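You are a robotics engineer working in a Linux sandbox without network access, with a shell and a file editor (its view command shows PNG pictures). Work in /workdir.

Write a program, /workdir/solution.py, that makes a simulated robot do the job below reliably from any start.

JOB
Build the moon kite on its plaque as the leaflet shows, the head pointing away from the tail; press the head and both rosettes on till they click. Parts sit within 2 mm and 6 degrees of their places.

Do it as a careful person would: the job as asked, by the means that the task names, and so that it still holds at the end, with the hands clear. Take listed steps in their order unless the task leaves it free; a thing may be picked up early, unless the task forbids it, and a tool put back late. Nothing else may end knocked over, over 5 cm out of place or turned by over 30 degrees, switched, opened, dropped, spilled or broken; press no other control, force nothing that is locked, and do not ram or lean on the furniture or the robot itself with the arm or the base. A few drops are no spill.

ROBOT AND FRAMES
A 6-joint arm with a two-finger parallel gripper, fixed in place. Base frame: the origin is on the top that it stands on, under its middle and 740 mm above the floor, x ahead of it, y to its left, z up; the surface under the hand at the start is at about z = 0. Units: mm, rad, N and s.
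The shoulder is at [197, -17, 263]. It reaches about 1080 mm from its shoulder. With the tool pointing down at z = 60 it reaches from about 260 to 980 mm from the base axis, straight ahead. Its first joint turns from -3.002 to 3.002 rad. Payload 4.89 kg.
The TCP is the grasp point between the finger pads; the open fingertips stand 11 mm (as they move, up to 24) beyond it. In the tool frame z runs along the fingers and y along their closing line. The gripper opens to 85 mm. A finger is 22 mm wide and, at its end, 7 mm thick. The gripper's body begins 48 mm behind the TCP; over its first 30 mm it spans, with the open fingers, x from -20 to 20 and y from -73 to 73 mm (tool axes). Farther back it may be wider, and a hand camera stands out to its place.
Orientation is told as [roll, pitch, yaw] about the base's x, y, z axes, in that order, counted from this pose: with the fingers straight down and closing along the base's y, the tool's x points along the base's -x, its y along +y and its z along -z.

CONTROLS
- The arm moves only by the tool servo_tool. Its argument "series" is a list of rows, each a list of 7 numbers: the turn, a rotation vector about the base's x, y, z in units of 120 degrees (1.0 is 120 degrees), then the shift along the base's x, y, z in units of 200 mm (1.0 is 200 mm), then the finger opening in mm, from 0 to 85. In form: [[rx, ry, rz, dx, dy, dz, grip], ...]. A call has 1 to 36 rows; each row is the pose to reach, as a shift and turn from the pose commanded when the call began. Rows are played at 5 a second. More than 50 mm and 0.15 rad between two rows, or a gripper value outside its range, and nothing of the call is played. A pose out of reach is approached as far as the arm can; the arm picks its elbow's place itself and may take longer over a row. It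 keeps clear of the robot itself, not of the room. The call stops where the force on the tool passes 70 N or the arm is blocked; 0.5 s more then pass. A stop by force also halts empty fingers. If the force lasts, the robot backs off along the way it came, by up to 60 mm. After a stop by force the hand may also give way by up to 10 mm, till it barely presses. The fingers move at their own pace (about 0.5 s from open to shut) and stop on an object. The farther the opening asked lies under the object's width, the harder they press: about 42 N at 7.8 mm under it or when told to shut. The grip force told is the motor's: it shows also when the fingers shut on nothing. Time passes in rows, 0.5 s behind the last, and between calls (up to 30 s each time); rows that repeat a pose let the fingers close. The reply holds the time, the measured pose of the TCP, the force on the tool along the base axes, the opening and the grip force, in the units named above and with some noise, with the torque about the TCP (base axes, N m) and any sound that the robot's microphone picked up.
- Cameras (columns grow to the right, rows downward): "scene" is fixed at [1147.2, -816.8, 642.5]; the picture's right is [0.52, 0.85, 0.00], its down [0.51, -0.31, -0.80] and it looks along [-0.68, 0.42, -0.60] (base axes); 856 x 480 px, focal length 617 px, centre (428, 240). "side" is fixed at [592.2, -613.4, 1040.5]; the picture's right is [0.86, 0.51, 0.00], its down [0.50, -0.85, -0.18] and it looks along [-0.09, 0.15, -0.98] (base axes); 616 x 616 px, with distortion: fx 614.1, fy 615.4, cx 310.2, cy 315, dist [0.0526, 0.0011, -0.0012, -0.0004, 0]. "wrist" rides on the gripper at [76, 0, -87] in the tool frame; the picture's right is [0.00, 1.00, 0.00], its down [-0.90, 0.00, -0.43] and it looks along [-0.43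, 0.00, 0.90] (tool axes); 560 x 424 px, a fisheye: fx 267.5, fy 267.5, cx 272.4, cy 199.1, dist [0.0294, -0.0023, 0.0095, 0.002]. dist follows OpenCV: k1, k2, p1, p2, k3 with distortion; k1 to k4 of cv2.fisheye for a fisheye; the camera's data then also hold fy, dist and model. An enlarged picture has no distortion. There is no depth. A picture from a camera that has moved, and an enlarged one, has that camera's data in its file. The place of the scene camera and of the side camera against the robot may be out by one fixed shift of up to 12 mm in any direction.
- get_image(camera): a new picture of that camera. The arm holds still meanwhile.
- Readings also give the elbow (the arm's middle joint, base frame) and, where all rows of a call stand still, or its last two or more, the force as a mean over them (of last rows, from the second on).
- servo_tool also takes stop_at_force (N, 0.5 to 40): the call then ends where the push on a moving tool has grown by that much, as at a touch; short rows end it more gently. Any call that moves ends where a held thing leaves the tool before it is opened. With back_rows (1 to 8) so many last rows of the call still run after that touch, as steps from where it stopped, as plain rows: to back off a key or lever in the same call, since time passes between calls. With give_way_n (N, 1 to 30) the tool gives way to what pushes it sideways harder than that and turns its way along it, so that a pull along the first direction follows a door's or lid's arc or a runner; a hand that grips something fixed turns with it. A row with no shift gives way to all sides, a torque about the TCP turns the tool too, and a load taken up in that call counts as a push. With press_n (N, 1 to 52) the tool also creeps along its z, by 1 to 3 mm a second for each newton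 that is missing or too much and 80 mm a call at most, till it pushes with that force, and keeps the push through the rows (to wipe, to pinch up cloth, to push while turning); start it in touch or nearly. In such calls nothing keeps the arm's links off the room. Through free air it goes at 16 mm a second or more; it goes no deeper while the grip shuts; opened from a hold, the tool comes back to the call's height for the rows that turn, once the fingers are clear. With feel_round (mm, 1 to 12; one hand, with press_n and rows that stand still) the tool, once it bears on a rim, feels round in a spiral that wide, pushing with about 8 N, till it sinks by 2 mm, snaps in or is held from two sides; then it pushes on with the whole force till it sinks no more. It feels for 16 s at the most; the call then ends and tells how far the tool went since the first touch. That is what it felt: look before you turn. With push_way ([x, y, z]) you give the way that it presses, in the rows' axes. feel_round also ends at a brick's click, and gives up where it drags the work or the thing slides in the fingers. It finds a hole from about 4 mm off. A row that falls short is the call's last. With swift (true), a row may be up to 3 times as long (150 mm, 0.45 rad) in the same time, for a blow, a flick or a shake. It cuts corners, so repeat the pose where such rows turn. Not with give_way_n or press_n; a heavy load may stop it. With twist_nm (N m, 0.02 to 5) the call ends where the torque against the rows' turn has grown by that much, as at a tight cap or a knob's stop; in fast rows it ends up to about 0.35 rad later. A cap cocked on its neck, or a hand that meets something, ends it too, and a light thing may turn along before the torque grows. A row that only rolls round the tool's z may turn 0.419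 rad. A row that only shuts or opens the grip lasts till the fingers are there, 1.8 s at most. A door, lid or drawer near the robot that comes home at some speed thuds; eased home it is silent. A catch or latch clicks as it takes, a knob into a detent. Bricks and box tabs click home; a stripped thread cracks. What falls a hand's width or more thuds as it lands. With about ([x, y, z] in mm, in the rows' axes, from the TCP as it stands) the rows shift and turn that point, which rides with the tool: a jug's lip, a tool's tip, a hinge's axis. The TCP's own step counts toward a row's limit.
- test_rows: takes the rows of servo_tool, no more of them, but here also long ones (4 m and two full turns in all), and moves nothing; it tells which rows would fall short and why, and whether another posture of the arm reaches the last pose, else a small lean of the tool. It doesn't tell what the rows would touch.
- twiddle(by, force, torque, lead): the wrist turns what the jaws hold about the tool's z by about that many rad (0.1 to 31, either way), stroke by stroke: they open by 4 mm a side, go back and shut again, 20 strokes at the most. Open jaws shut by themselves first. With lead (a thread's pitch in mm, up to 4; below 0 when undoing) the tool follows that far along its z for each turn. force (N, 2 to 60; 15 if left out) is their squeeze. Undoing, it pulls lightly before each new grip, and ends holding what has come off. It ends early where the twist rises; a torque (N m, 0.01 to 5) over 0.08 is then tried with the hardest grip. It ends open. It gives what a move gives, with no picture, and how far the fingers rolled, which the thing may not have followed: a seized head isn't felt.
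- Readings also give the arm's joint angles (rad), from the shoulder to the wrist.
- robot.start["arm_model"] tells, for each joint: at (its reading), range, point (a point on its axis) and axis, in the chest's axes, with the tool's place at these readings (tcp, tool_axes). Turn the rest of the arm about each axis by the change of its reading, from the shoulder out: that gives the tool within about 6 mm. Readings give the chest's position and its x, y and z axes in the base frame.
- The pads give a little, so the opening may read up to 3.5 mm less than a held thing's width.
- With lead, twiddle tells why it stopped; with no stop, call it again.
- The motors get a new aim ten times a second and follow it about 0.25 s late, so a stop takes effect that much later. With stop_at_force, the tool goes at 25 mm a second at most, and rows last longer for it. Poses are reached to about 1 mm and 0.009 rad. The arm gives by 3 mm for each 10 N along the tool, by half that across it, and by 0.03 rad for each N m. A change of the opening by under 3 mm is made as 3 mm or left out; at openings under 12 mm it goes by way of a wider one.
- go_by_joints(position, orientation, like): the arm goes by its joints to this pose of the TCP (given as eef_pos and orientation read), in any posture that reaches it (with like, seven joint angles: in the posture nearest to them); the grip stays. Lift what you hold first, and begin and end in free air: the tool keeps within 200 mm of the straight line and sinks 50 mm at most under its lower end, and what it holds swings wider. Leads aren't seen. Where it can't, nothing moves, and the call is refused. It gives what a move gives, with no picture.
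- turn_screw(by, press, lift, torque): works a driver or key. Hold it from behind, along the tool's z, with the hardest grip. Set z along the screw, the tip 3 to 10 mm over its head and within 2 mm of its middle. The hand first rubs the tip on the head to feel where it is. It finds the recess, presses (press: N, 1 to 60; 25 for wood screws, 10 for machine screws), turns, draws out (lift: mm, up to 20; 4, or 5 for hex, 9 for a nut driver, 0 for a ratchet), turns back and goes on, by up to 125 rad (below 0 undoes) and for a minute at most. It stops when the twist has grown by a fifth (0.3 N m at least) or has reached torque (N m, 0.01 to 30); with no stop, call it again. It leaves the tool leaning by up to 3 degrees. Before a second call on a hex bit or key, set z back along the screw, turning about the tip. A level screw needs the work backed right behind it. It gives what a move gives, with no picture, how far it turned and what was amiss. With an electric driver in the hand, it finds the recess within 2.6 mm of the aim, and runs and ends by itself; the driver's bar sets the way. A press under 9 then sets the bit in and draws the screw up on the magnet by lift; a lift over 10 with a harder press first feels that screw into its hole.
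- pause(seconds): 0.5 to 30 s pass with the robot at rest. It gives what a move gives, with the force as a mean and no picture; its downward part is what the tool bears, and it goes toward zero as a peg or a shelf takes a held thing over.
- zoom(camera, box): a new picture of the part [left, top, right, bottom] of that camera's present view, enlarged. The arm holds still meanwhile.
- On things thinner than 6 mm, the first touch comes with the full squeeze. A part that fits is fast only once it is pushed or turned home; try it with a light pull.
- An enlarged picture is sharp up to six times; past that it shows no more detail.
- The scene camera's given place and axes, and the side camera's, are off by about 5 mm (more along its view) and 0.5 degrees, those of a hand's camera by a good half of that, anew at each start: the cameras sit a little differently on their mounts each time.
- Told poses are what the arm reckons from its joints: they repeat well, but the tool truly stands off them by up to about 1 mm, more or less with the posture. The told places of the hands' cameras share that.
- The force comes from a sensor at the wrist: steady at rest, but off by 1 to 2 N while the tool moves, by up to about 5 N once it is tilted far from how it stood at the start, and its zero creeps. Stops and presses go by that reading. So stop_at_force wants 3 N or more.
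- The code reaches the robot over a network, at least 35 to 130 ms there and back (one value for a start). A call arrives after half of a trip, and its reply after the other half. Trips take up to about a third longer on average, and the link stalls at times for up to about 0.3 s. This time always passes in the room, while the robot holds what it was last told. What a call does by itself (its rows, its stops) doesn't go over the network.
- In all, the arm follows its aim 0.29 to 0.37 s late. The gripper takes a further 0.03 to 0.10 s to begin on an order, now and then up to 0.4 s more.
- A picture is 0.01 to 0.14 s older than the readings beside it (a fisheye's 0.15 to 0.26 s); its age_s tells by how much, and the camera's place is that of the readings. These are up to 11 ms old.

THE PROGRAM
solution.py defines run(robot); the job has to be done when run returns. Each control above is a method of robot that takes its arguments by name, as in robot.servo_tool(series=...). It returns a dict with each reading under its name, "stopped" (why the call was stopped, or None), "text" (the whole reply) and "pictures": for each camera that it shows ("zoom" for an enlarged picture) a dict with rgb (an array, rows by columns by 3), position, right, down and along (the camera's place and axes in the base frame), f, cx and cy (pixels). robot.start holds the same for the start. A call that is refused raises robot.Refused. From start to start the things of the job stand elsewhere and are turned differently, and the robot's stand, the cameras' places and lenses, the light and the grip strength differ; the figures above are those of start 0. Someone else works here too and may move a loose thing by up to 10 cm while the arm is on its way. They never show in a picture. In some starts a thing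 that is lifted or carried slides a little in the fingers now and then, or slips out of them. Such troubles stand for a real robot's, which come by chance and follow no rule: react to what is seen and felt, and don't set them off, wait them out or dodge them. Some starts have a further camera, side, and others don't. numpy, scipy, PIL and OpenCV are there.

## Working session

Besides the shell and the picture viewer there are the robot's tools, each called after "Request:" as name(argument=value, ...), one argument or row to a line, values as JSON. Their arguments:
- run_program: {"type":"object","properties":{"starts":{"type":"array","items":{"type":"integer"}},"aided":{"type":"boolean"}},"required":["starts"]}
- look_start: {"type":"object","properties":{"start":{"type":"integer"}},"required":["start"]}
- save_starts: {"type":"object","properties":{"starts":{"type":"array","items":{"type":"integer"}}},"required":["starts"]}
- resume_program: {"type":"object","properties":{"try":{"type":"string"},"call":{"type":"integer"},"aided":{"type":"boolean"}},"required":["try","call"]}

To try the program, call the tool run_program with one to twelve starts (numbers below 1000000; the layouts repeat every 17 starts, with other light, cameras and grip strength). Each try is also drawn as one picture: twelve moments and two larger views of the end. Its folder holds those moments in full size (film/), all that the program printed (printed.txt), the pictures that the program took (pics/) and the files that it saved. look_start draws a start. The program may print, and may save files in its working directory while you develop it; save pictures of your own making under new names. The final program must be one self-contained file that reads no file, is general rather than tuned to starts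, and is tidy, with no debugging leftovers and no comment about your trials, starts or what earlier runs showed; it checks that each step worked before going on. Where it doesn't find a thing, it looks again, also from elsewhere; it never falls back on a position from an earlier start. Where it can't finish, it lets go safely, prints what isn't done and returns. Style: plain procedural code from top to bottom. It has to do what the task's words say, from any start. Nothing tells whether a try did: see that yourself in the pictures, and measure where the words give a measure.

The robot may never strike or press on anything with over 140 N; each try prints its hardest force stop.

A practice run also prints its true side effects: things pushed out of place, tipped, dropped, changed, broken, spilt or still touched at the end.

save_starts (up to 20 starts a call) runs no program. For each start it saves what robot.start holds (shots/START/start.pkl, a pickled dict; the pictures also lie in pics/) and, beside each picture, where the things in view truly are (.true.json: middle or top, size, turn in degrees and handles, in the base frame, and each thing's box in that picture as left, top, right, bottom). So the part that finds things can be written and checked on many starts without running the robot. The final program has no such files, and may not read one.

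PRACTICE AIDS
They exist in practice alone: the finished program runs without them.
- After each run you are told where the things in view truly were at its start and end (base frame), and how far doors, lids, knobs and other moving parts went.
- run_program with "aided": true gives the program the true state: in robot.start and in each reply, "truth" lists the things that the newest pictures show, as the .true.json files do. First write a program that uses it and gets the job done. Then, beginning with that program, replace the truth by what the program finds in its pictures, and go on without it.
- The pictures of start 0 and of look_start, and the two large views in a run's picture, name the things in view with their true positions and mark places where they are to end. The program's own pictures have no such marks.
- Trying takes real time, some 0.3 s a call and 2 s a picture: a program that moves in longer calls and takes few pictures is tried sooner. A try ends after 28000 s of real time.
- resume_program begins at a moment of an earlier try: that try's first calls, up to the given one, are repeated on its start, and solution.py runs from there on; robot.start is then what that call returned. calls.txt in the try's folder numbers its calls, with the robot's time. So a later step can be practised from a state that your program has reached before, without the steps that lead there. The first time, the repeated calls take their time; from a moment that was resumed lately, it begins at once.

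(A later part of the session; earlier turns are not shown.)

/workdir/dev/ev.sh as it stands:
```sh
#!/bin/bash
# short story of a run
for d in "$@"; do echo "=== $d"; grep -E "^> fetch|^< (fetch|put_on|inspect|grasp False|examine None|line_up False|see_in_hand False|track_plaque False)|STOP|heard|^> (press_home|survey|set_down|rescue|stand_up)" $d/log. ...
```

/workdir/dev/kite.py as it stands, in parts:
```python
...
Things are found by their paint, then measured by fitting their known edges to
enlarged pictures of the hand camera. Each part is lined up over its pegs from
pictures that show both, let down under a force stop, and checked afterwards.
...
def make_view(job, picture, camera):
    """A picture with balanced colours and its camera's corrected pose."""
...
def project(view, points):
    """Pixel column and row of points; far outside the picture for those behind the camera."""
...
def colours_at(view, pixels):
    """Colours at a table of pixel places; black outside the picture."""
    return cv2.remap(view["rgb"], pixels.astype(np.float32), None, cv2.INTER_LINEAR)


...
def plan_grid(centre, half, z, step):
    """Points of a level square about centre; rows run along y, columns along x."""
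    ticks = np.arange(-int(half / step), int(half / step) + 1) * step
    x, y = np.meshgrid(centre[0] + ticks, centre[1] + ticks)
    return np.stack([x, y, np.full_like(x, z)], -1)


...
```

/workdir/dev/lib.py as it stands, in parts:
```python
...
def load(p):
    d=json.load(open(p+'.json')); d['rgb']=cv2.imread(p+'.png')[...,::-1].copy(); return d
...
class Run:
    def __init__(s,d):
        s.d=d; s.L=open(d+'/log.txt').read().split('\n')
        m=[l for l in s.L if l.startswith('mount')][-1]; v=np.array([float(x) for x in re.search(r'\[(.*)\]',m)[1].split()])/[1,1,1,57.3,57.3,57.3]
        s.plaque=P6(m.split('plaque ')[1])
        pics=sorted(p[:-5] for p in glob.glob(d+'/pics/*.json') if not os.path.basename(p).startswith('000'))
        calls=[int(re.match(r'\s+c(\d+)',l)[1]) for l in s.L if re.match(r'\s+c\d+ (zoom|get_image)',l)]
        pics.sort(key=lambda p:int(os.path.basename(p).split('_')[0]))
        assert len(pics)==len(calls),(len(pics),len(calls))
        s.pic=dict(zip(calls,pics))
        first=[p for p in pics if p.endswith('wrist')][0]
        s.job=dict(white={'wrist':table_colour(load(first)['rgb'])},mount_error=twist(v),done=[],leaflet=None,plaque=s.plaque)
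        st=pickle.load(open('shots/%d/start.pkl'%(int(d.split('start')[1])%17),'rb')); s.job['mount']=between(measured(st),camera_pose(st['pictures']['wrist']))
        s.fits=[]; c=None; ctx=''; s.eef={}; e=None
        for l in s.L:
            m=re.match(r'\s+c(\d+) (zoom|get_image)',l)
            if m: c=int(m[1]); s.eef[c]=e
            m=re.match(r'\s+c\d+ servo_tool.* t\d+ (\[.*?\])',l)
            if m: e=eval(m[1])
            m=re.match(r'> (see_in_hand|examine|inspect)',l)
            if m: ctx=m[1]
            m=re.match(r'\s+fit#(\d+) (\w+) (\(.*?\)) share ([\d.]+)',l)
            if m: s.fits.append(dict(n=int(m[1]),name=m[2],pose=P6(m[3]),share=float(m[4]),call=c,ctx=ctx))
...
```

Request:
run_program(
  starts=[100,101,102,103,104,105,106,107,108,109,110,111],
)

```text
start 100: the program ran to its end; ended at 264 s after 199 calls; force stops 0; side effects: none; picture: runs/012_start100/film.png
truly, at the start (base frame, mm): kite plaque middle [543.0, -308.0, 26.0], turned 4.0 degrees; crescent tail middle [287.0, -296.0, 21.0], turned 1.0 degrees; kite wing middle [280.0, -416.0, 21.0], turned -2.0 degrees; humming bow middle [790.0, -437.0, 21.0], turned 2.0 degrees; waist piece middle [790.0, -367.0, 21.0], turned 92.0 degrees; rosette middle [870.0, -275.0, 7.0], turned -14.0 degrees; rosette middle [752.0, -275.0, 7.0], turned -144.0 degrees; kite head middle [655.0, -539.0, 7.0], turned 112.0 degrees; leaflet middle [496.0, -18.0, 133.0], turned 0.0 degrees
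truly, at the end (base frame, mm): kite plaque middle [543.0, -308.0, 26.0], turned 4.0 degrees; crescent tail middle [547.0, -366.0, 33.0], turned 3.0 degrees; kite wing middle [542.0, -283.0, 33.0], turned 4.0 degrees; humming bow middle [539.0, -233.0, 33.0], turned 4.0 degrees; waist piece middle [545.0, -338.0, 39.0], turned 4.0 degrees; rosette middle [542.0, -290.0, 49.0], turned -14.0 degrees; rosette middle [548.0, -387.0, 49.0], turned -143.0 degrees; kite head middle [537.0, -215.0, 43.0], turned 4.0 degrees; leaflet middle [496.0, -18.0, 133.0], turned 0.0 degrees
The kite is built.
n: fetch 7, put_on False 0, descents 8, survey 1, press_home 1, snaps 3, stops 2, leant 0, lost 0 {' snap'}

start 101: the program ran to its end; ended at 245 s after 184 calls; force stops 0; side effects: none; picture: runs/012_start101/film.png
truly, at the start (base frame, mm): kite plaque middle [546.0, -218.0, 26.0], turned 7.0 degrees; crescent tail middle [279.0, -211.0, 21.0], turned 3.0 degrees; kite wing middle [280.0, -316.0, 21.0], turned -2.0 degrees; humming bow middle [790.0, -337.0, 21.0], turned 2.0 degrees; waist piece middle [790.0, -267.0, 21.0], turned 92.0 degrees; rosette middle [735.0, -207.0, 7.0], turned -88.0 degrees; rosette middle [676.0, -481.0, 7.0], turned 9.0 degrees; kite head middle [672.0, -414.0, 7.0], turned 67.0 degrees; leaflet middle [556.0, 37.0, 133.0], turned -2.0 degrees
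truly, at the end (base frame, mm): kite plaque middle [546.0, -218.0, 26.0], turned 7.0 degrees; crescent tail middle [553.0, -276.0, 33.0], turned 7.0 degrees; kite wing middle [543.0, -194.0, 33.0], turned 7.0 degrees; humming bow middle [537.0, -144.0, 33.0], turned 7.0 degrees; waist piece middle [550.0, -249.0, 39.0], turned 6.0 degrees; rosette middle [555.0, -297.0, 49.0], turned -87.0 degrees; rosette middle [544.0, -200.0, 49.0], turned 8.0 degrees; kite head middle [535.0, -126.0, 43.0], turned 7.0 degrees; leaflet middle [556.0, 37.0, 133.0], turned -2.0 degrees
The kite is built.
n: fetch 7, put_on False 0, descents 7, survey 1, press_home 0, snaps 3, stops 1, leant 0, lost 0 {' snap'}

start 102: the program ran to its end; ended at 241 s after 190 calls; force stops 0; side effects: none; picture: runs/012_start102/film.png
truly, at the start (base frame, mm): kite plaque middle [543.0, -360.0, 26.0], turned 6.0 degrees; crescent tail middle [272.0, -309.0, 21.0], turned 3.0 degrees; kite wing middle [280.0, -416.0, 21.0], turned -2.0 degrees; humming bow middle [790.0, -437.0, 21.0], turned 2.0 degrees; waist piece middle [790.0, -367.0, 21.0], turned 92.0 degrees; rosette middle [712.0, -383.0, 7.0], turned 16.0 degrees; rosette middle [648.0, -530.0, 7.0], turned 32.0 degrees; kite head middle [810.0, -262.0, 7.0], turned 44.0 degrees; leaflet middle [567.0, -49.0, 133.0], turned -5.0 degrees
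truly, at the end (base frame, mm): kite plaque middle [543.0, -361.0, 26.0], turned 6.0 degrees; crescent tail middle [549.0, -419.0, 33.0], turned 6.0 degrees; kite wing middle [541.0, -337.0, 33.0], turned 6.0 degrees; humming bow middle [536.0, -286.0, 33.0], turned 6.0 degrees; waist piece middle [547.0, -392.0, 39.0], turned 6.0 degrees; rosette middle [541.0, -343.0, 49.0], turned 16.0 degrees; rosette middle [551.0, -440.0, 49.0], turned 32.0 degrees; kite head middle [534.0, -268.0, 43.0], turned 6.0 degrees; leaflet middle [567.0, -49.0, 133.0], turned -5.0 degrees
The kite is built.
n: fetch 7, put_on False 0, descents 7, survey 1, press_home 0, snaps 3, stops 1, leant 0, lost 0 {' snap'}

start 103: the program ran to its end; ended at 246 s after 180 calls; force stops 0; side effects: none; picture: runs/012_start103/film.png
truly, at the start (base frame, mm): kite plaque middle [559.0, -214.0, 26.0], turned -3.0 degrees; crescent tail middle [279.0, -205.0, 21.0], turned 0.0 degrees; kite wing middle [303.0, -312.0, 21.0], turned 3.0 degrees; humming bow middle [790.0, -337.0, 21.0], turned 2.0 degrees; waist piece middle [790.0, -267.0, 21.0], turned 92.0 degrees; rosette middle [807.0, -475.0, 7.0], turned 143.0 degrees; rosette middle [937.0, -208.0, 7.0], turned -126.0 degrees; kite head middle [692.0, -405.0, 7.0], turned -76.0 degrees; leaflet middle [598.0, 66.0, 133.0], turned -3.0 degrees
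truly, at the end (base frame, mm): kite plaque middle [559.0, -214.0, 26.0], turned -3.0 degrees; crescent tail middle [556.0, -272.0, 33.0], turned -3.0 degrees; kite wing middle [560.0, -190.0, 33.0], turned -3.0 degrees; humming bow middle [563.0, -139.0, 33.0], turned -3.0 degrees; waist piece middle [557.0, -245.0, 39.0], turned 177.0 degrees; rosette middle [560.0, -196.0, 49.0], turned 143.0 degrees; rosette middle [554.0, -294.0, 49.0], turned -126.0 degrees; kite head middle [564.0, -121.0, 43.0], turned -3.0 degrees; leaflet middle [598.0, 66.0, 133.0], turned -3.0 degrees
The kite is built.
n: fetch 7, put_on False 0, descents 7, survey 1, press_home 0, snaps 3, stops 1, leant 0, lost 0 {' snap'}

start 104: the program ran to its end; ended at 402 s after 285 calls; force stops 0; side effects: none; picture: runs/012_start104/film.png
truly, at the start (base frame, mm): kite plaque middle [530.0, -364.0, 26.0], turned -2.0 degrees; crescent tail middle [278.0, -314.0, 21.0], turned -2.0 degrees; kite wing middle [280.0, -416.0, 21.0], turned -2.0 degrees; humming bow middle [790.0, -437.0, 21.0], turned 2.0 degrees; waist piece middle [790.0, -367.0, 21.0], turned 92.0 degrees; rosette middle [877.0, -287.0, 7.0], turned -134.0 degrees; rosette middle [772.0, -286.0, 7.0], turned 78.0 degrees; kite head middle [788.0, -496.0, 7.0], turned -125.0 degrees
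truly, at the end (base frame, mm): 
Stopped: the rosette was not found, or could not be gripped. Not on the kite: rosette, bow, head
n: fetch 7, put_on False 2, descents 4, survey 6, press_home 0, snaps 1, stops 17, leant 0, lost 0 {' snap'}

start 105: the program ran to its end; ended at 304 s after 211 calls; force stops 0; side effects: none; picture: runs/012_start105/film.png
truly, at the start (base frame, mm): kite plaque middle [560.0, -323.0, 26.0], turned -179.0 degrees; crescent tail middle [280.0, -258.0, 21.0], turned 8.0 degrees; kite wing middle [280.0, -366.0, 21.0], turned -2.0 degrees; humming bow middle [790.0, -387.0, 21.0], turned 2.0 degrees; waist piece middle [790.0, -305.0, 21.0], turned 92.0 degrees; rosette middle [776.0, -493.0, 7.0], turned -88.0 degrees; rosette middle [748.0, -118.0, 7.0], turned -67.0 degrees; kite head middle [927.0, -371.0, 7.0], turned 131.0 degrees; leaflet middle [463.0, -73.0, 133.0], turned 1.0 degrees
truly, at the end (base frame, mm): kite plaque middle [560.0, -323.0, 26.0], turned -180.0 degrees; crescent tail middle [559.0, -265.0, 33.0], turned -179.0 degrees; kite wing middle [559.0, -347.0, 33.0], turned -179.0 degrees; humming bow middle [560.0, -398.0, 33.0], turned -179.0 degrees; waist piece middle [559.0, -292.0, 39.0], turned -180.0 degrees; rosette middle [559.0, -243.0, 49.0], turned -88.0 degrees; rosette middle [560.0, -341.0, 49.0], turned -68.0 degrees; kite head middle [560.0, -416.0, 43.0], turned -179.0 degrees; leaflet middle [463.0, -73.0, 133.0], turned 1.0 degrees
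The kite is built.
n: fetch 8, put_on False 1, descents 7, survey 1, press_home 0, snaps 3, stops 2, leant 0, lost 0 {' snap'}

start 106: the program ran to its end; ended at 262 s after 191 calls; force stops 0; side effects: none; picture: runs/012_start106/film.png
truly, at the start (base frame, mm): kite plaque middle [483.0, -335.0, 26.0], turned -1.0 degrees; crescent tail middle [228.0, -288.0, 21.0], turned 2.0 degrees; kite wing middle [230.0, -416.0, 21.0], turned -2.0 degrees; humming bow middle [740.0, -437.0, 21.0], turned 2.0 degrees; waist piece middle [740.0, -367.0, 21.0], turned 92.0 degrees; rosette middle [650.0, -366.0, 7.0], turned 7.0 degrees; rosette middle [700.0, -521.0, 7.0], turned 9.0 degrees; kite head middle [587.0, -530.0, 7.0], turned 11.0 degrees; leaflet middle [564.0, -64.0, 133.0], turned -6.0 degrees
truly, at the end (base frame, mm): kite plaque middle [483.0, -335.0, 26.0], turned -1.0 degrees; crescent tail middle [482.0, -393.0, 33.0], turned -1.0 degrees; kite wing middle [483.0, -311.0, 33.0], turned -1.0 degrees; humming bow middle [484.0, -260.0, 33.0], turned -1.0 degrees; waist piece middle [482.0, -365.0, 39.0], turned 179.0 degrees; rosette middle [482.0, -415.0, 49.0], turned 7.0 degrees; rosette middle [483.0, -317.0, 49.0], turned 9.0 degrees; kite head middle [484.0, -242.0, 43.0], turned -1.0 degrees; leaflet middle [564.0, -64.0, 133.0], turned -6.0 degrees
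The kite is built.
n: fetch 7, put_on False 0, descents 8, survey 1, press_home 1, snaps 3, stops 2, leant 0, lost 0 {' snap'}

start 107: the program ran to its end; ended at 273 s after 191 calls; force stops 0; side effects: none; picture: runs/012_start107/film.png
truly, at the start (base frame, mm): kite plaque middle [501.0, -319.0, 26.0], turned -175.0 degrees; crescent tail middle [224.0, -238.0, 21.0], turned 6.0 degrees; kite wing middle [230.0, -366.0, 21.0], turned -2.0 degrees; humming bow middle [740.0, -387.0, 21.0], turned 2.0 degrees; waist piece middle [740.0, -317.0, 21.0], turned 92.0 degrees; rosette middle [664.0, -230.0, 7.0], turned 44.0 degrees; rosette middle [668.0, -315.0, 7.0], turned 157.0 degrees; kite head middle [808.0, -112.0, 7.0], turned 4.0 degrees; leaflet middle [514.0, 18.0, 133.0], turned -3.0 degrees
truly, at the end (base frame, mm): kite plaque middle [501.0, -319.0, 26.0], turned -175.0 degrees; crescent tail middle [495.0, -261.0, 33.0], turned -175.0 degrees; kite wing middle [503.0, -343.0, 33.0], turned -175.0 degrees; humming bow middle [508.0, -394.0, 33.0], turned -174.0 degrees; waist piece middle [498.0, -288.0, 39.0], turned 5.0 degrees; rosette middle [502.0, -337.0, 49.0], turned 44.0 degrees; rosette middle [493.0, -239.0, 49.0], turned 157.0 degrees; kite head middle [509.0, -411.0, 43.0], turned -175.0 degrees; leaflet middle [514.0, 18.0, 133.0], turned -3.0 degrees
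The kite is built.
n: fetch 7, put_on False 0, descents 7, survey 1, press_home 0, snaps 3, stops 2, leant 0, lost 0 {' snap'}

start 108: the program ran to its end; ended at 245 s after 186 calls; force stops 0; side effects: none; picture: runs/012_start108/film.png
truly, at the start (base frame, mm): kite plaque middle [549.0, -370.0, 26.0], turned -7.0 degrees; crescent tail middle [286.0, -291.0, 21.0], turned -5.0 degrees; kite wing middle [280.0, -416.0, 21.0], turned -2.0 degrees; humming bow middle [790.0, -437.0, 21.0], turned 2.0 degrees; waist piece middle [790.0, -367.0, 21.0], turned 92.0 degrees; rosette middle [860.0, -289.0, 7.0], turned 127.0 degrees; rosette middle [902.0, -184.0, 7.0], turned -21.0 degrees; kite head middle [784.0, -211.0, 7.0], turned -126.0 degrees
truly, at the end (base frame, mm): kite plaque middle [549.0, -370.0, 26.0], turned -7.0 degrees; crescent tail middle [542.0, -428.0, 33.0], turned -8.0 degrees; kite wing middle [553.0, -346.0, 33.0], turned -8.0 degrees; humming bow middle [559.0, -295.0, 33.0], turned -8.0 degrees; waist piece middle [546.0, -400.0, 39.0], turned 173.0 degrees; rosette middle [539.0, -449.0, 49.0], turned 129.0 degrees; rosette middle [551.0, -352.0, 49.0], turned -22.0 degrees; kite head middle [561.0, -278.0, 43.0], turned -8.0 degrees; leaflet middle [600.0, -58.0, 133.0], turned -3.0 degrees
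The kite is built.
n: fetch 7, put_on False 0, descents 7, survey 1, press_home 0, snaps 3, stops 1, leant 0, lost 0 {' snap'}

start 109: the program ran to its end; ended at 274 s after 200 calls; force stops 0; side effects: none; picture: runs/012_start109/film.png
truly, at the start (base frame, mm): kite plaque middle [545.0, -276.0, 26.0], turned 10.0 degrees; crescent tail middle [275.0, -250.0, 21.0], turned 7.0 degrees; kite wing middle [280.0, -366.0, 21.0], turned -2.0 degrees; humming bow middle [790.0, -387.0, 21.0], turned 2.0 degrees; waist piece middle [790.0, -317.0, 21.0], turned 92.0 degrees; rosette middle [492.0, -498.0, 7.0], turned 96.0 degrees; rosette middle [929.0, -315.0, 7.0], turned 157.0 degrees; kite head middle [789.0, -442.0, 7.0], turned 163.0 degrees; leaflet middle [632.0, 0.0, 133.0], turned -5.0 degrees
truly, at the end (base frame, mm): kite plaque middle [545.0, -276.0, 26.0], turned 10.0 degrees; crescent tail middle [556.0, -334.0, 33.0], turned 10.0 degrees; kite wing middle [541.0, -253.0, 33.0], turned 10.0 degrees; humming bow middle [532.0, -203.0, 33.0], turned 10.0 degrees; waist piece middle [551.0, -307.0, 39.0], turned 10.0 degrees; rosette middle [542.0, -259.0, 49.0], turned 96.0 degrees; rosette middle [560.0, -355.0, 49.0], turned 156.0 degrees; kite head middle [529.0, -185.0, 43.0], turned 11.0 degrees; leaflet middle [632.0, 0.0, 133.0], turned -5.0 degrees
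The kite is built.
n: fetch 7, put_on False 0, descents 8, survey 1, press_home 1, snaps 3, stops 2, leant 0, lost 0 {' snap'}

start 110: the program ran to its end; ended at 251 s after 188 calls; force stops 0; side effects: none; picture: runs/012_start110/film.png
truly, at the start (base frame, mm): kite plaque middle [548.0, -279.0, 26.0], turned 3.0 degrees; crescent tail middle [281.0, -237.0, 21.0], turned 8.0 degrees; kite wing middle [280.0, -366.0, 21.0], turned -2.0 degrees; humming bow middle [790.0, -387.0, 21.0], turned 2.0 degrees; waist piece middle [790.0, -317.0, 21.0], turned 92.0 degrees; rosette middle [762.0, -483.0, 7.0], turned 98.0 degrees; rosette middle [431.0, -457.0, 7.0], turned 92.0 degrees; kite head middle [791.0, -178.0, 7.0], turned 76.0 degrees; leaflet middle [482.0, 4.0, 133.0], turned -2.0 degrees
truly, at the end (base frame, mm): kite plaque middle [548.0, -279.0, 26.0], turned 3.0 degrees; crescent tail middle [551.0, -337.0, 33.0], turned 3.0 degrees; kite wing middle [547.0, -255.0, 33.0], turned 3.0 degrees; humming bow middle [545.0, -204.0, 33.0], turned 3.0 degrees; waist piece middle [549.0, -310.0, 39.0], turned 3.0 degrees; rosette middle [548.0, -261.0, 49.0], turned 98.0 degrees; rosette middle [552.0, -359.0, 49.0], turned 92.0 degrees; kite head middle [544.0, -186.0, 43.0], turned 3.0 degrees; leaflet middle [482.0, 4.0, 133.0], turned -2.0 degrees
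The kite is built.
n: fetch 8, put_on False 1, descents 7, survey 1, press_home 0, snaps 3, stops 3, leant 0, lost 0 {' snap'}

start 111: the program ran to its end; ended at 264 s after 204 calls; force stops 0; side effects: none; picture: runs/012_start111/film.png
truly, at the start (base frame, mm): kite plaque middle [530.0, -249.0, 26.0], turned -3.0 degrees; crescent tail middle [279.0, -211.0, 21.0], turned 3.0 degrees; kite wing middle [280.0, -316.0, 21.0], turned -2.0 degrees; humming bow middle [790.0, -337.0, 21.0], turned 2.0 degrees; waist piece middle [790.0, -267.0, 21.0], turned 92.0 degrees; rosette middle [773.0, -169.0, 7.0], turned -134.0 degrees; rosette middle [673.0, -455.0, 7.0], turned 117.0 degrees; kite head middle [701.0, -148.0, 7.0], turned -2.0 degrees; leaflet middle [530.0, 51.0, 133.0], turned -2.0 degrees
truly, at the end (base frame, mm): kite plaque middle [530.0, -249.0, 26.0], turned -3.0 degrees; crescent tail middle [527.0, -308.0, 33.0], turned -3.0 degrees; kite wing middle [532.0, -226.0, 33.0], turned -3.0 degrees; humming bow middle [535.0, -174.0, 33.0], turned -3.0 degrees; waist piece middle [529.0, -280.0, 39.0], turned 177.0 degrees; rosette middle [526.0, -329.0, 49.0], turned -133.0 degrees; rosette middle [531.0, -231.0, 49.0], turned 116.0 degrees; kite head middle [535.0, -156.0, 43.0], turned -3.0 degrees; leaflet middle [530.0, 51.0, 133.0], turned -2.0 degrees
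The kite is built.
n: fetch 7, put_on False 0, descents 9, survey 1, press_home 1, snaps 3, stops 3, leant 0, lost 0 {' snap'}
```

```bash
cd /workdir && W=250 dev/ev.sh runs/012_start104
```

```text
=== runs/012_start104
> survey
> fetch tail (0, -80, 36)
  c24 servo_tool 4  t36 [277.3, -335.9, 82.7] [-0.004, 0.002, -0.033] F [-0.4, 0.7, -0.4] STOP stopped in row 4: the held thing left the tool; the commande g 36.7 0.1 
< fetch (277.35 -335.80 24.08 | 0.00 0.00 -1.81) cpu 1.0
< line_up False cpu 0.0
< put_on False cpu 0.0
> fetch tail (0, -80, 36)
< fetch (277.63 -336.47 23.98 | 0.00 0.00 -1.56) cpu 1.0
< put_on True cpu 0.2
< inspect (526.34 -443.95 36.03 | 0.30 0.01 -2.57) cpu 0.1
> fetch wing (0, 18, 36)
< fetch (280.04 -422.07 24.01 | 0.00 0.00 -1.90) cpu 0.8
< put_on True cpu 0.3
< inspect (530.28 -345.91 36.35 | -1.68 -0.32 -2.46) cpu 0.2
> fetch waist (0, -31, 42)
< fetch (789.84 -367.33 23.84 | 0.00 0.00 2.03) cpu 0.6
< put_on True cpu 0.3
< inspect (528.66 -394.92 42.12 | 0.02 0.17 87.27) cpu 0.2
> fetch rosette (0, -80, 56)
< fetch (771.68 -286.45 13.53 | 0.00 0.00 0.01) cpu 0.3
  c109 servo_tool 4  t149 [525.9, -443.7, 69.1] [-0.003, 0.002, -0.258] F [-4.4, 4.7, 12.9]  g 24.1 39.0 heard: snap
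< put_on True cpu 0.3
< inspect (525.92 -443.87 56.10 | -0.15 0.04 -2.89) cpu 0.3
> fetch rosette (0, 18, 56)
< fetch (876.67 -286.95 13.48 | 0.00 0.00 0.04) cpu 0.3
  c125 servo_tool 16  t171 [598.9, -334.3, 89.3] [-0.005, 0.002, -0.264] F [0.1, 0.6, 0.2] STOP stopped in row 13: the held thing left the tool; the command g 11.6 0.1 
< line_up False cpu 0.0
< put_on False cpu 0.0
> fetch rosette (0, 18, 56)
< examine None cpu 0.3
> survey
  c143 servo_tool 5 {'stop_at_force': 5} t199 [659.7, -308.2, 44.3] [0.002, -0.141, 0.0] F [-0.2, 0.4, 1.4] STOP stopped in row 4: the force on the tool changed by as much a g 33.7 0.2 
< grasp False cpu 0.0
  c150 servo_tool 5 {'stop_at_force': 5} t207 [659.4, -308.0, 44.2] [0.002, -0.138, -0.002] F [0.5, 1.4, 1.6] STOP stopped in row 4: the force on the tool changed by as much a g 34.3 0.2 
< grasp False cpu 0.0
  c157 servo_tool 5 {'stop_at_force': 5} t215 [655.3, -307.6, 44.8] [0.0, -0.262, 0.0] F [1.1, 0.8, 1.8] STOP stopped in row 4: the force on the tool changed by as much a g 34.3 0.0 
< grasp False cpu 0.0
> survey
  c172 servo_tool 5 {'stop_at_force': 5} t239 [659.5, -308.2, 44.3] [0.002, -0.14, -0.002] F [0.9, 0.8, 1.6] STOP stopped in row 4: the force on the tool changed by as much a g 34.3 0.3 
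< grasp False cpu 0.0
  c180 servo_tool 5 {'stop_at_force': 5} t247 [655.6, -307.7, 44.9] [0.0, -0.262, 0.002] F [0.8, 0.3, 2.4] STOP stopped in row 4: the force on the tool changed by as much a g 34.3 0.2 
< grasp False cpu 0.0
  c188 servo_tool 5 {'stop_at_force': 5} t255 [655.4, -307.7, 45.1] [0.0, -0.26, 0.0] F [1.2, 0.5, 2.2] STOP stopped in row 4: the force on the tool changed by as much a g 34.3 0.1 
< grasp False cpu 0.0
> survey
  c203 servo_tool 5 {'stop_at_force': 5} t280 [659.5, -307.8, 44.1] [0.002, -0.14, 0.0] F [0.8, 0.9, 1.1] STOP stopped in row 4: the force on the tool changed by as much a g 34.3 0.2 
< grasp False cpu 0.0
  c210 servo_tool 6 {'stop_at_force': 5} t288 [655.3, -307.9, 44.9] [-0.005, -0.261, 0.002] F [1.2, 1.0, 2.5] STOP stopped in row 4: the force on the tool changed by as much a g 34.0 0.5 
< grasp False cpu 0.0
  c217 servo_tool 5 {'stop_at_force': 5} t297 [655.3, -307.7, 44.9] [0.0, -0.26, 0.003] F [1.1, 0.2, 2.1] STOP stopped in row 4: the force on the tool changed by as much a g 34.3 0.4 
< grasp False cpu 0.0
> survey
  c232 servo_tool 5 {'stop_at_force': 5} t321 [659.4, -307.9, 44.2] [0.004, -0.141, -0.003] F [0.6, 0.7, 1.7] STOP stopped in row 4: the force on the tool changed by as much a g 34.0 0.4 
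< grasp False cpu 0.0
  c239 servo_tool 5 {'stop_at_force': 5} t328 [659.4, -307.7, 44.2] [0.0, -0.143, -0.002] F [-0.1, 1.0, 1.5] STOP stopped in row 4: the force on the tool changed by as much a g 34.0 0.5 
< grasp False cpu 0.0
  c246 servo_tool 5 {'stop_at_force': 5} t336 [659.3, -308.2, 44.0] [0.001, -0.14, 0.0] F [0.6, 0.4, 1.7] STOP stopped in row 4: the force on the tool changed by as much a g 34.3 0.4 
< grasp False cpu 0.0
> survey
  c269 servo_tool 6 {'stop_at_force': 5} t383 [655.3, -307.3, 44.8] [0.0, -0.264, 0.0] F [0.3, 0.1, 2.3] STOP stopped in row 4: the force on the tool changed by as much a g 34.0 0.0 
< grasp False cpu 0.0
  c276 servo_tool 5 {'stop_at_force': 5} t391 [659.5, -308.6, 44.0] [0.005, -0.138, 0.0] F [0.4, 1.2, 1.7] STOP stopped in row 4: the force on the tool changed by as much a g 34.0 0.1 
< grasp False cpu 0.0
  c283 servo_tool 5 {'stop_at_force': 5} t399 [659.6, -308.1, 44.0] [0.002, -0.136, 0.0] F [0.4, 0.9, 2.3] STOP stopped in row 4: the force on the tool changed by as much a g 34.3 0.4 
< grasp False cpu 0.0
```

View /workdir/runs/012_start104/film.png

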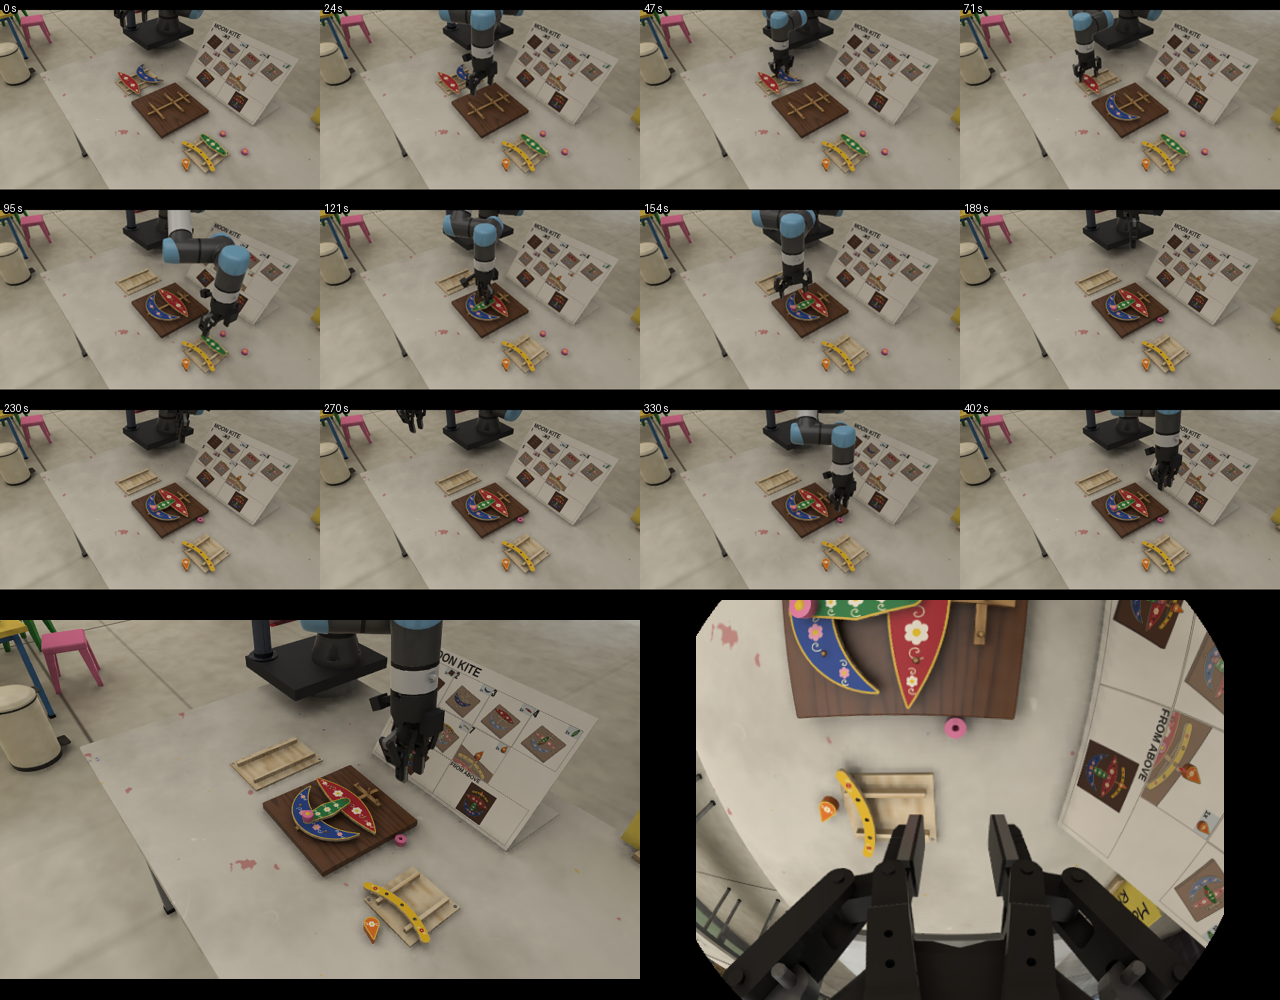

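```bash
cd /workdir && for d in runs/01[012]_start*; do awk -v d=$d '/^> fetch/{p=$3} /^< fetch/{f=$3" "$4} /left the tool/{print d,p,f,$5,$6,$7,$8,$9}' $d/log.txt; done; grep -n "c12[0-9] \|c13[0-9] \|fit#" runs/012_start104/log.txt | sed -n '/c121/,/c137/p' | cut -c1-200
```

```text
runs/010_start5 tail  [226.5, -260.7, 83.4] [-0.002, -0.004,
runs/010_start6 tail  [283.8, -312.7, 82.8] [0.0, 0.002,
runs/010_start6 rosette (860.12 -289.81 [662.5, -388.6, 88.9] [0.002, 0.002,
runs/010_start7 tail (276.71 -270.51 [400.1, -307.5, 82.6] [0.0, 0.003,
runs/011_start16 waist (279.78 -321.56 [790.1, -266.9, 83.8] [0.0, 0.002,
runs/011_start18 wing (303.13 -318.23 [387.8, -272.1, 81.1] [-0.004, 0.003,
runs/011_start19 tail  [277.2, -335.5, 83.1] [-0.004, 0.004,
runs/011_start20 tail (282.96 -279.13 [496.8, -313.5, 82.6] [0.001, 0.0,
runs/011_start23 tail (283.44 -312.01 [405.1, -377.3, 82.5] [0.0, 0.009,
runs/012_start104 tail  [277.3, -335.9, 82.7] [-0.004, 0.002,
runs/012_start104 rosette (876.67 -286.95 [598.9, -334.3, 89.3] [-0.005, 0.002,
runs/012_start105 tail (282.35 -279.00 [362.0, -291.8, 83.1] [0.0, 0.005,
runs/012_start110 waist (789.47 -317.18 [547.6, -279.0, 83.8] [-0.004, 0.0,
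317:  c121 servo_tool 6 {'stop_at_force': 5} t163 [876.7, -287.1, 26.5] [-0.004, 0.0, -0.267] F [-0.1, 0.8, 0.7]  g 34.3 0.1 
318:  c122 servo_tool 6  t164 [876.7, -287.1, 26.6] [-0.004, 0.0, -0.264] F [0.0, 0.5, 1.0]  g 23.5 38.0 
320:  c123 servo_tool 6  t166 [876.8, -287.2, 89.9] [-0.004, 0.0, -0.264] F [-0.3, 0.9, -0.4]  g 23.5 38.7 
326:  c124 servo_tool 1  t167 [876.7, -287.1, 89.5] [-0.004, 0.0, -0.264] F [-0.2, 0.7, -0.4]  g 23.5 38.0 
327:  c125 servo_tool 16  t171 [598.9, -334.3, 89.3] [-0.005, 0.002, -0.264] F [0.1, 0.6, 0.2] STOP stopped in row 13: the held thing left the tool; the command g 11.6 0.1 
334:  c126 servo_tool 1  t173 [598.6, -334.5, 91.8] [-0.005, 0.003, -0.263] F [0.1, 0.6, 0.5]  g 85.3 0.0 
335:  c127 servo_tool 6  t174 [598.7, -334.4, 113.1] [0.001, 0.0, -0.52] F [0.2, 1.5, -0.3]  g 85.3 0.1 
336:  c128 zoom {'camera': 'wrist', 'box': [195, 110, 355, 258]}
337:  fit#34 rosette (661.31 -307.38 21.51 | -0.09 -0.29 0.56) share 0.51 d [ 7.47  0.38 -8.49 -0.09 -0.29  0.56] f879
338:  fit#35 rosette (661.90 -307.42 20.69 | -0.19 -0.80 0.24) share 0.50 d [-3.95  0.34  6.69 -0.19 -0.8   0.24] f879
339:  fit#36 rosette (661.29 -307.38 21.54 | -0.04 -0.29 1.47) share 0.51 d [  8.85   0.38 -10.46  -0.04  -0.29   1.47] f879
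340:  fit#37 rosette (660.94 -307.35 22.04 | -0.16 0.02 0.81) share 0.51 d [ 17.1    1.4  -21.96  -0.16   0.02   0.81] f879
341:  c129 zoom {'camera': 'wrist', 'box': [114, 33, 435, 311]}
342:  fit#38 rosette (661.25 -307.37 21.65 | 0.14 0.09 -0.36) share 0.49 d [ 8.11 -0.32 -8.35  0.14  0.09 -0.36] f359
343:  fit#39 rosette (661.90 -307.42 20.75 | 0.09 -0.49 -2.30) share 0.50 d [-4.04  0.33  6.75  0.08 -0.49 -2.3 ] f359
344:  fit#40 rosette (661.18 -307.37 21.75 | 0.15 0.14 -0.31) share 0.49 d [  9.14  -0.32 -10.25   0.15   0.13  -0.31] f359
345:  fit#41 rosette (660.89 -307.35 22.17 | 0.17 0.37 -0.56) share 0.50 d [ 18.45   0.   -21.83   0.17   0.37  -0.56] f359
348:  c130 servo_tool 21  t180 [529.6, -364.3, 335.3] [0.002, -0.004, 1.613] F [-0.2, 0.8, 0.4]  g 85.3 0.1 
349:  c131 get_image {'camera': 'wrist'}
350:  c132 servo_tool 19  t184 [529.5, -364.2, 334.9] [0.0, -0.004, -0.187] F [0.3, 0.5, -0.3]  g 85.3 0.1 
351:  c133 get_image {'camera': 'wrist'}
352:  c134 servo_tool 20  t189 [529.3, -364.1, 335.0] [-0.002, 0.002, -2.185] F [-0.2, 0.7, -0.1]  g 85.3 0.0 
353:  c135 get_image {'camera': 'wrist'}
354:  c136 get_image {'camera': 'scene'}
355:  c137 get_image {'camera': 'side'}
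```

```bash
cd /workdir && cat dev/sheet.py; ls runs/012_start104 | head -5; grep -n "fit#" runs/012_start104/log.txt | sed -n '36,50p' | cut -c1-150
```

```text
import sys,cv2,numpy as np
d=sys.argv[1]; ns=sys.argv[2:]
ims=[]
for n in ns:
    im=cv2.imread(f'{d}/fit{int(n):03d}.jpg' if n.isdigit() else f'{d}/{n}')
    k=560/max(im.shape[:2]); im=cv2.resize(im,None,fx=k,fy=k,interpolation=cv2.INTER_AREA) if abs(k-1)>1e-6 else im
    c=np.zeros((560,560,3),np.uint8); c[:im.shape[0],:im.shape[1]]=im; ims.append(c)
w=2 if len(ims)<=4 else 3
w=min(w,len(ims))
while len(ims)%w: ims.append(np.zeros((560,560,3),np.uint8))
cv2.imwrite('v/sheet.png',np.vstack([np.hstack(ims[i:i+w]) for i in range(0,len(ims),w)]))
calls.txt
film
film.png
fit001.jpg
fit002.jpg
339:  fit#36 rosette (661.29 -307.38 21.54 | -0.04 -0.29 1.47) share 0.51 d [  8.85   0.38 -10.46  -0.04  -0.29   1.47] f879
340:  fit#37 rosette (660.94 -307.35 22.04 | -0.16 0.02 0.81) share 0.51 d [ 17.1    1.4  -21.96  -0.16   0.02   0.81] f879
342:  fit#38 rosette (661.25 -307.37 21.65 | 0.14 0.09 -0.36) share 0.49 d [ 8.11 -0.32 -8.35  0.14  0.09 -0.36] f359
343:  fit#39 rosette (661.90 -307.42 20.75 | 0.09 -0.49 -2.30) share 0.50 d [-4.04  0.33  6.75  0.08 -0.49 -2.3 ] f359
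344:  fit#40 rosette (661.18 -307.37 21.75 | 0.15 0.14 -0.31) share 0.49 d [  9.14  -0.32 -10.25   0.15   0.13  -0.31] f359
345:  fit#41 rosette (660.89 -307.35 22.17 | 0.17 0.37 -0.56) share 0.50 d [ 18.45   0.   -21.83   0.17   0.37  -0.56] f359
362:  fit#42 rosette (665.49 -307.76 17.50 | -1.43 -4.76 0.56) share 0.62 d [-1.15  0.43  3.5  -1.41 -4.77  0.5 ] f879
365:  fit#43 rosette (663.07 -307.85 19.16 | -0.15 0.26 0.51) share 0.48 d [-0.22  0.32  1.66 -0.15  0.26  0.51] f1716
366:  fit#44 rosette (663.12 -307.85 19.10 | -0.15 0.20 0.53) share 0.49 d [-3.07  0.32  5.1  -0.15  0.2   0.53] f1716
367:  fit#45 rosette (662.93 -307.85 19.33 | -0.05 0.39 0.47) share 0.48 d [ 12.44   1.31 -12.67  -0.05   0.39   0.47] f1716
377:  fit#46 rosette (664.54 -307.44 19.14 | -1.78 -2.20 -1.32) share 0.54 d [ 0.72 -0.29  0.05 -1.81 -2.18 -1.35] f879
378:  fit#47 rosette (664.76 -307.50 18.62 | -1.88 -2.78 -0.20) share 0.57 d [-1.56  0.75  4.62 -1.89 -2.78 -0.25] f879
379:  fit#48 rosette (664.41 -307.41 19.45 | -1.92 -2.04 -1.64) share 0.55 d [  6.99  -0.96 -12.55  -1.95  -2.02  -1.67] f879
380:  fit#49 rosette (663.81 -307.27 20.87 | -0.45 -0.39 -1.44) share 0.52 d [ 12.49  -1.22 -23.13  -0.46  -0.38  -1.44] f879
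383:  fit#50 rosette (662.79 -307.75 19.16 | -0.16 -0.09 0.38) share 0.49 d [ 0.54  0.15  0.54 -0.16 -0.09  0.38] f1736
```

```bash
cd /workdir && ls runs/012_start104/pics | sed -n '28,60p' | tr '\n' ' '; python3 dev/sheet.py runs/012_start104 34 42 43 50; sed -n 1,3p runs/012_start104/calls.txt | cut -c1-200; sed -n 124,128p runs/012_start104/calls.txt | cut -c1-200
```

```text
020_zoom.png 023_zoom.json 023_zoom.png 031_zoom.json 031_zoom.png 034_zoom.json 034_zoom.png 044_wrist.json 044_wrist.png 045_zoom.json 045_zoom.png 049_zoom.json 049_zoom.png 055_wrist.json 055_wrist.png 056_zoom.json 056_zoom.png 058_zoom.json 058_zoom.png 060_zoom.json 060_zoom.png 069_wrist.json 069_wrist.png 070_zoom.json 070_zoom.png 074_zoom.json 074_zoom.png 080_wrist.json 080_wrist.png 081_zoom.json 081_zoom.png 084_zoom.json 084_zoom.png 1 1.0 s servo_tool
2 1.0 s get_image
3 1.1 s get_image
124 167.4 s servo_tool
125 170.8 s servo_tool
126 172.6 s servo_tool
127 174.5 s servo_tool
128 174.6 s zoom
```

View /workdir/v/sheet.png

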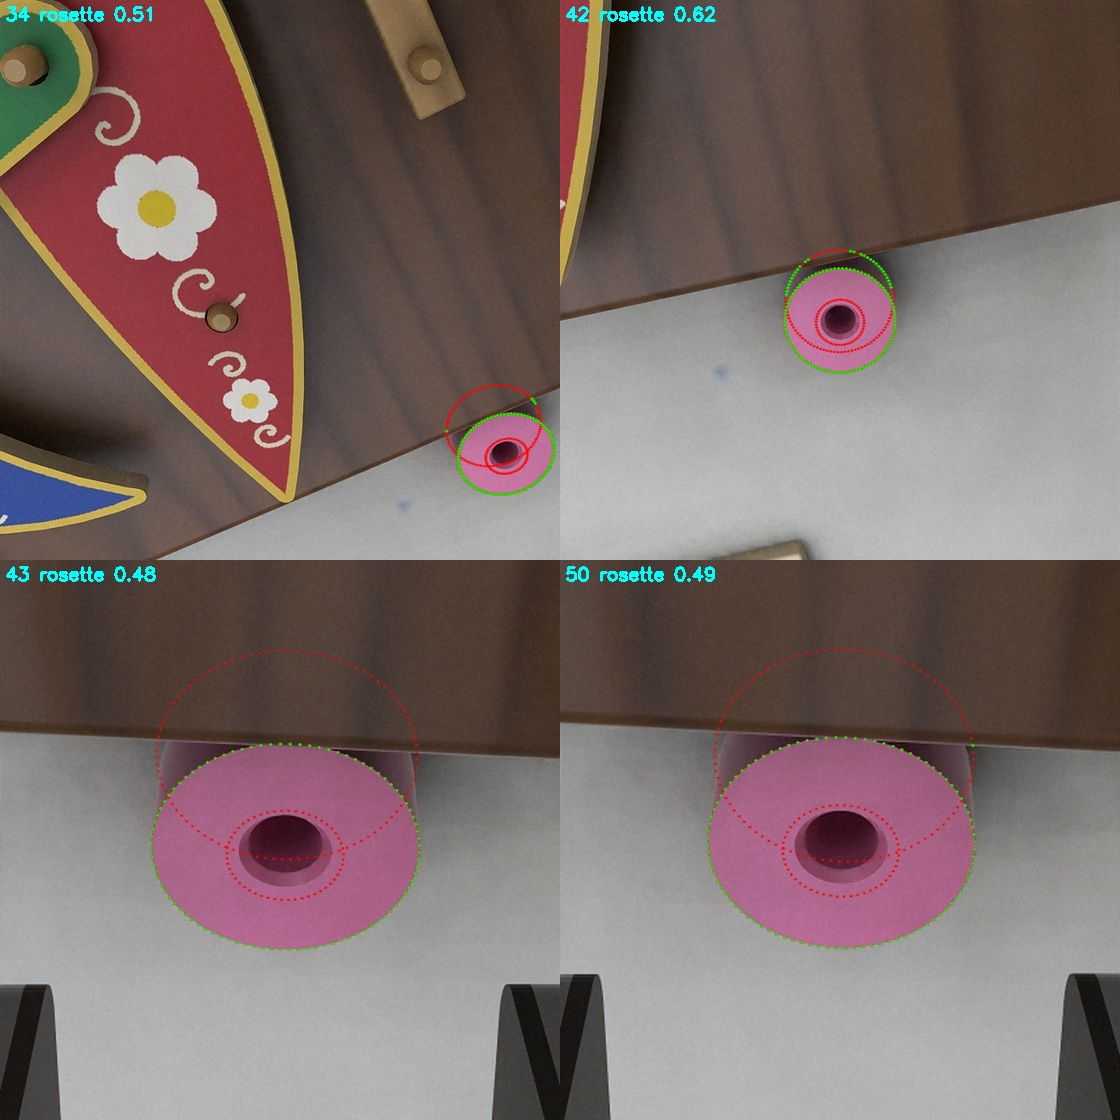

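```bash
cd /workdir && cp dev/kite.py dev/kite_v4.py && cat > dev/t19.py <<'EOF'
from lib import *
ims=[]
for s in range(17):
    st=pickle.load(open('shots/%d/start.pkl'%s,'rb')); print(s,st['eef_pos'],list(st['pictures']),end='; ')
    job=dict(white={}); v=make_view(job,st['pictures']['scene'],'scene')
    g=plan_grid((520,-350),600,0,4); im=np.clip(colours_at(v,project(v,g))[...,::-1]*170,0,255).astype(np.uint8)
    cv2.circle(im,(int((st['eef_pos'][0]-520)/4+150),int((st['eef_pos'][1]+350)/4+150)),4,(0,0,255),-1)
    im=im[::-1].copy(); cv2.putText(im,str(s),(5,20),0,.6,(0,255,255),2); ims.append(im)
ims+= [0*ims[0]]*3
cv2.imwrite('v/sheet.png',np.vstack([np.hstack(ims[i:i+5]) for i in range(0,20,5)]))
EOF
python3 dev/t19.py
```

```text
0 [117.4, -628.4, 306.3] ['scene', 'wrist', 'side']; 1 [236.7, -363.7, 311.2] ['scene', 'wrist', 'side']; 2 [161.6, -404.1, 345.5] ['scene', 'wrist', 'side']; 3 [606.2, 118.7, 335.3] ['scene', 'wrist', 'side']; 4 [412.0, -353.0, 310.8] ['scene', 'wrist', 'side']; 5 [504.6, -383.7, 297.5] ['scene', 'wrist', 'side']; 6 [150.6, -437.5, 252.8] ['scene', 'wrist', 'side']; 7 [232.8, -370.9, 334.2] ['scene', 'wrist', 'side']; 8 [597.6, -30.6, 287.4] ['scene', 'wrist', 'side']; 9 [521.9, 21.7, 317.4] ['scene', 'wrist', 'side']; 10 [488.2, -254.0, 276.2] ['scene', 'wrist', 'side']; 11 [758.0, 59.4, 155.8] ['scene', 'wrist', 'side']; 12 [363.3, -240.0, 315.2] ['scene', 'wrist', 'side']; 13 [508.4, -171.9, 268.9] ['scene', 'wrist', 'side']; 14 [599.0, -152.5, 340.3] ['scene', 'wrist', 'side']; 15 [207.4, -515.2, 280.0] ['scene', 'wrist', 'side']; 16 [387.0, 27.4, 261.4] ['scene', 'wrist', 'side']; 
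```

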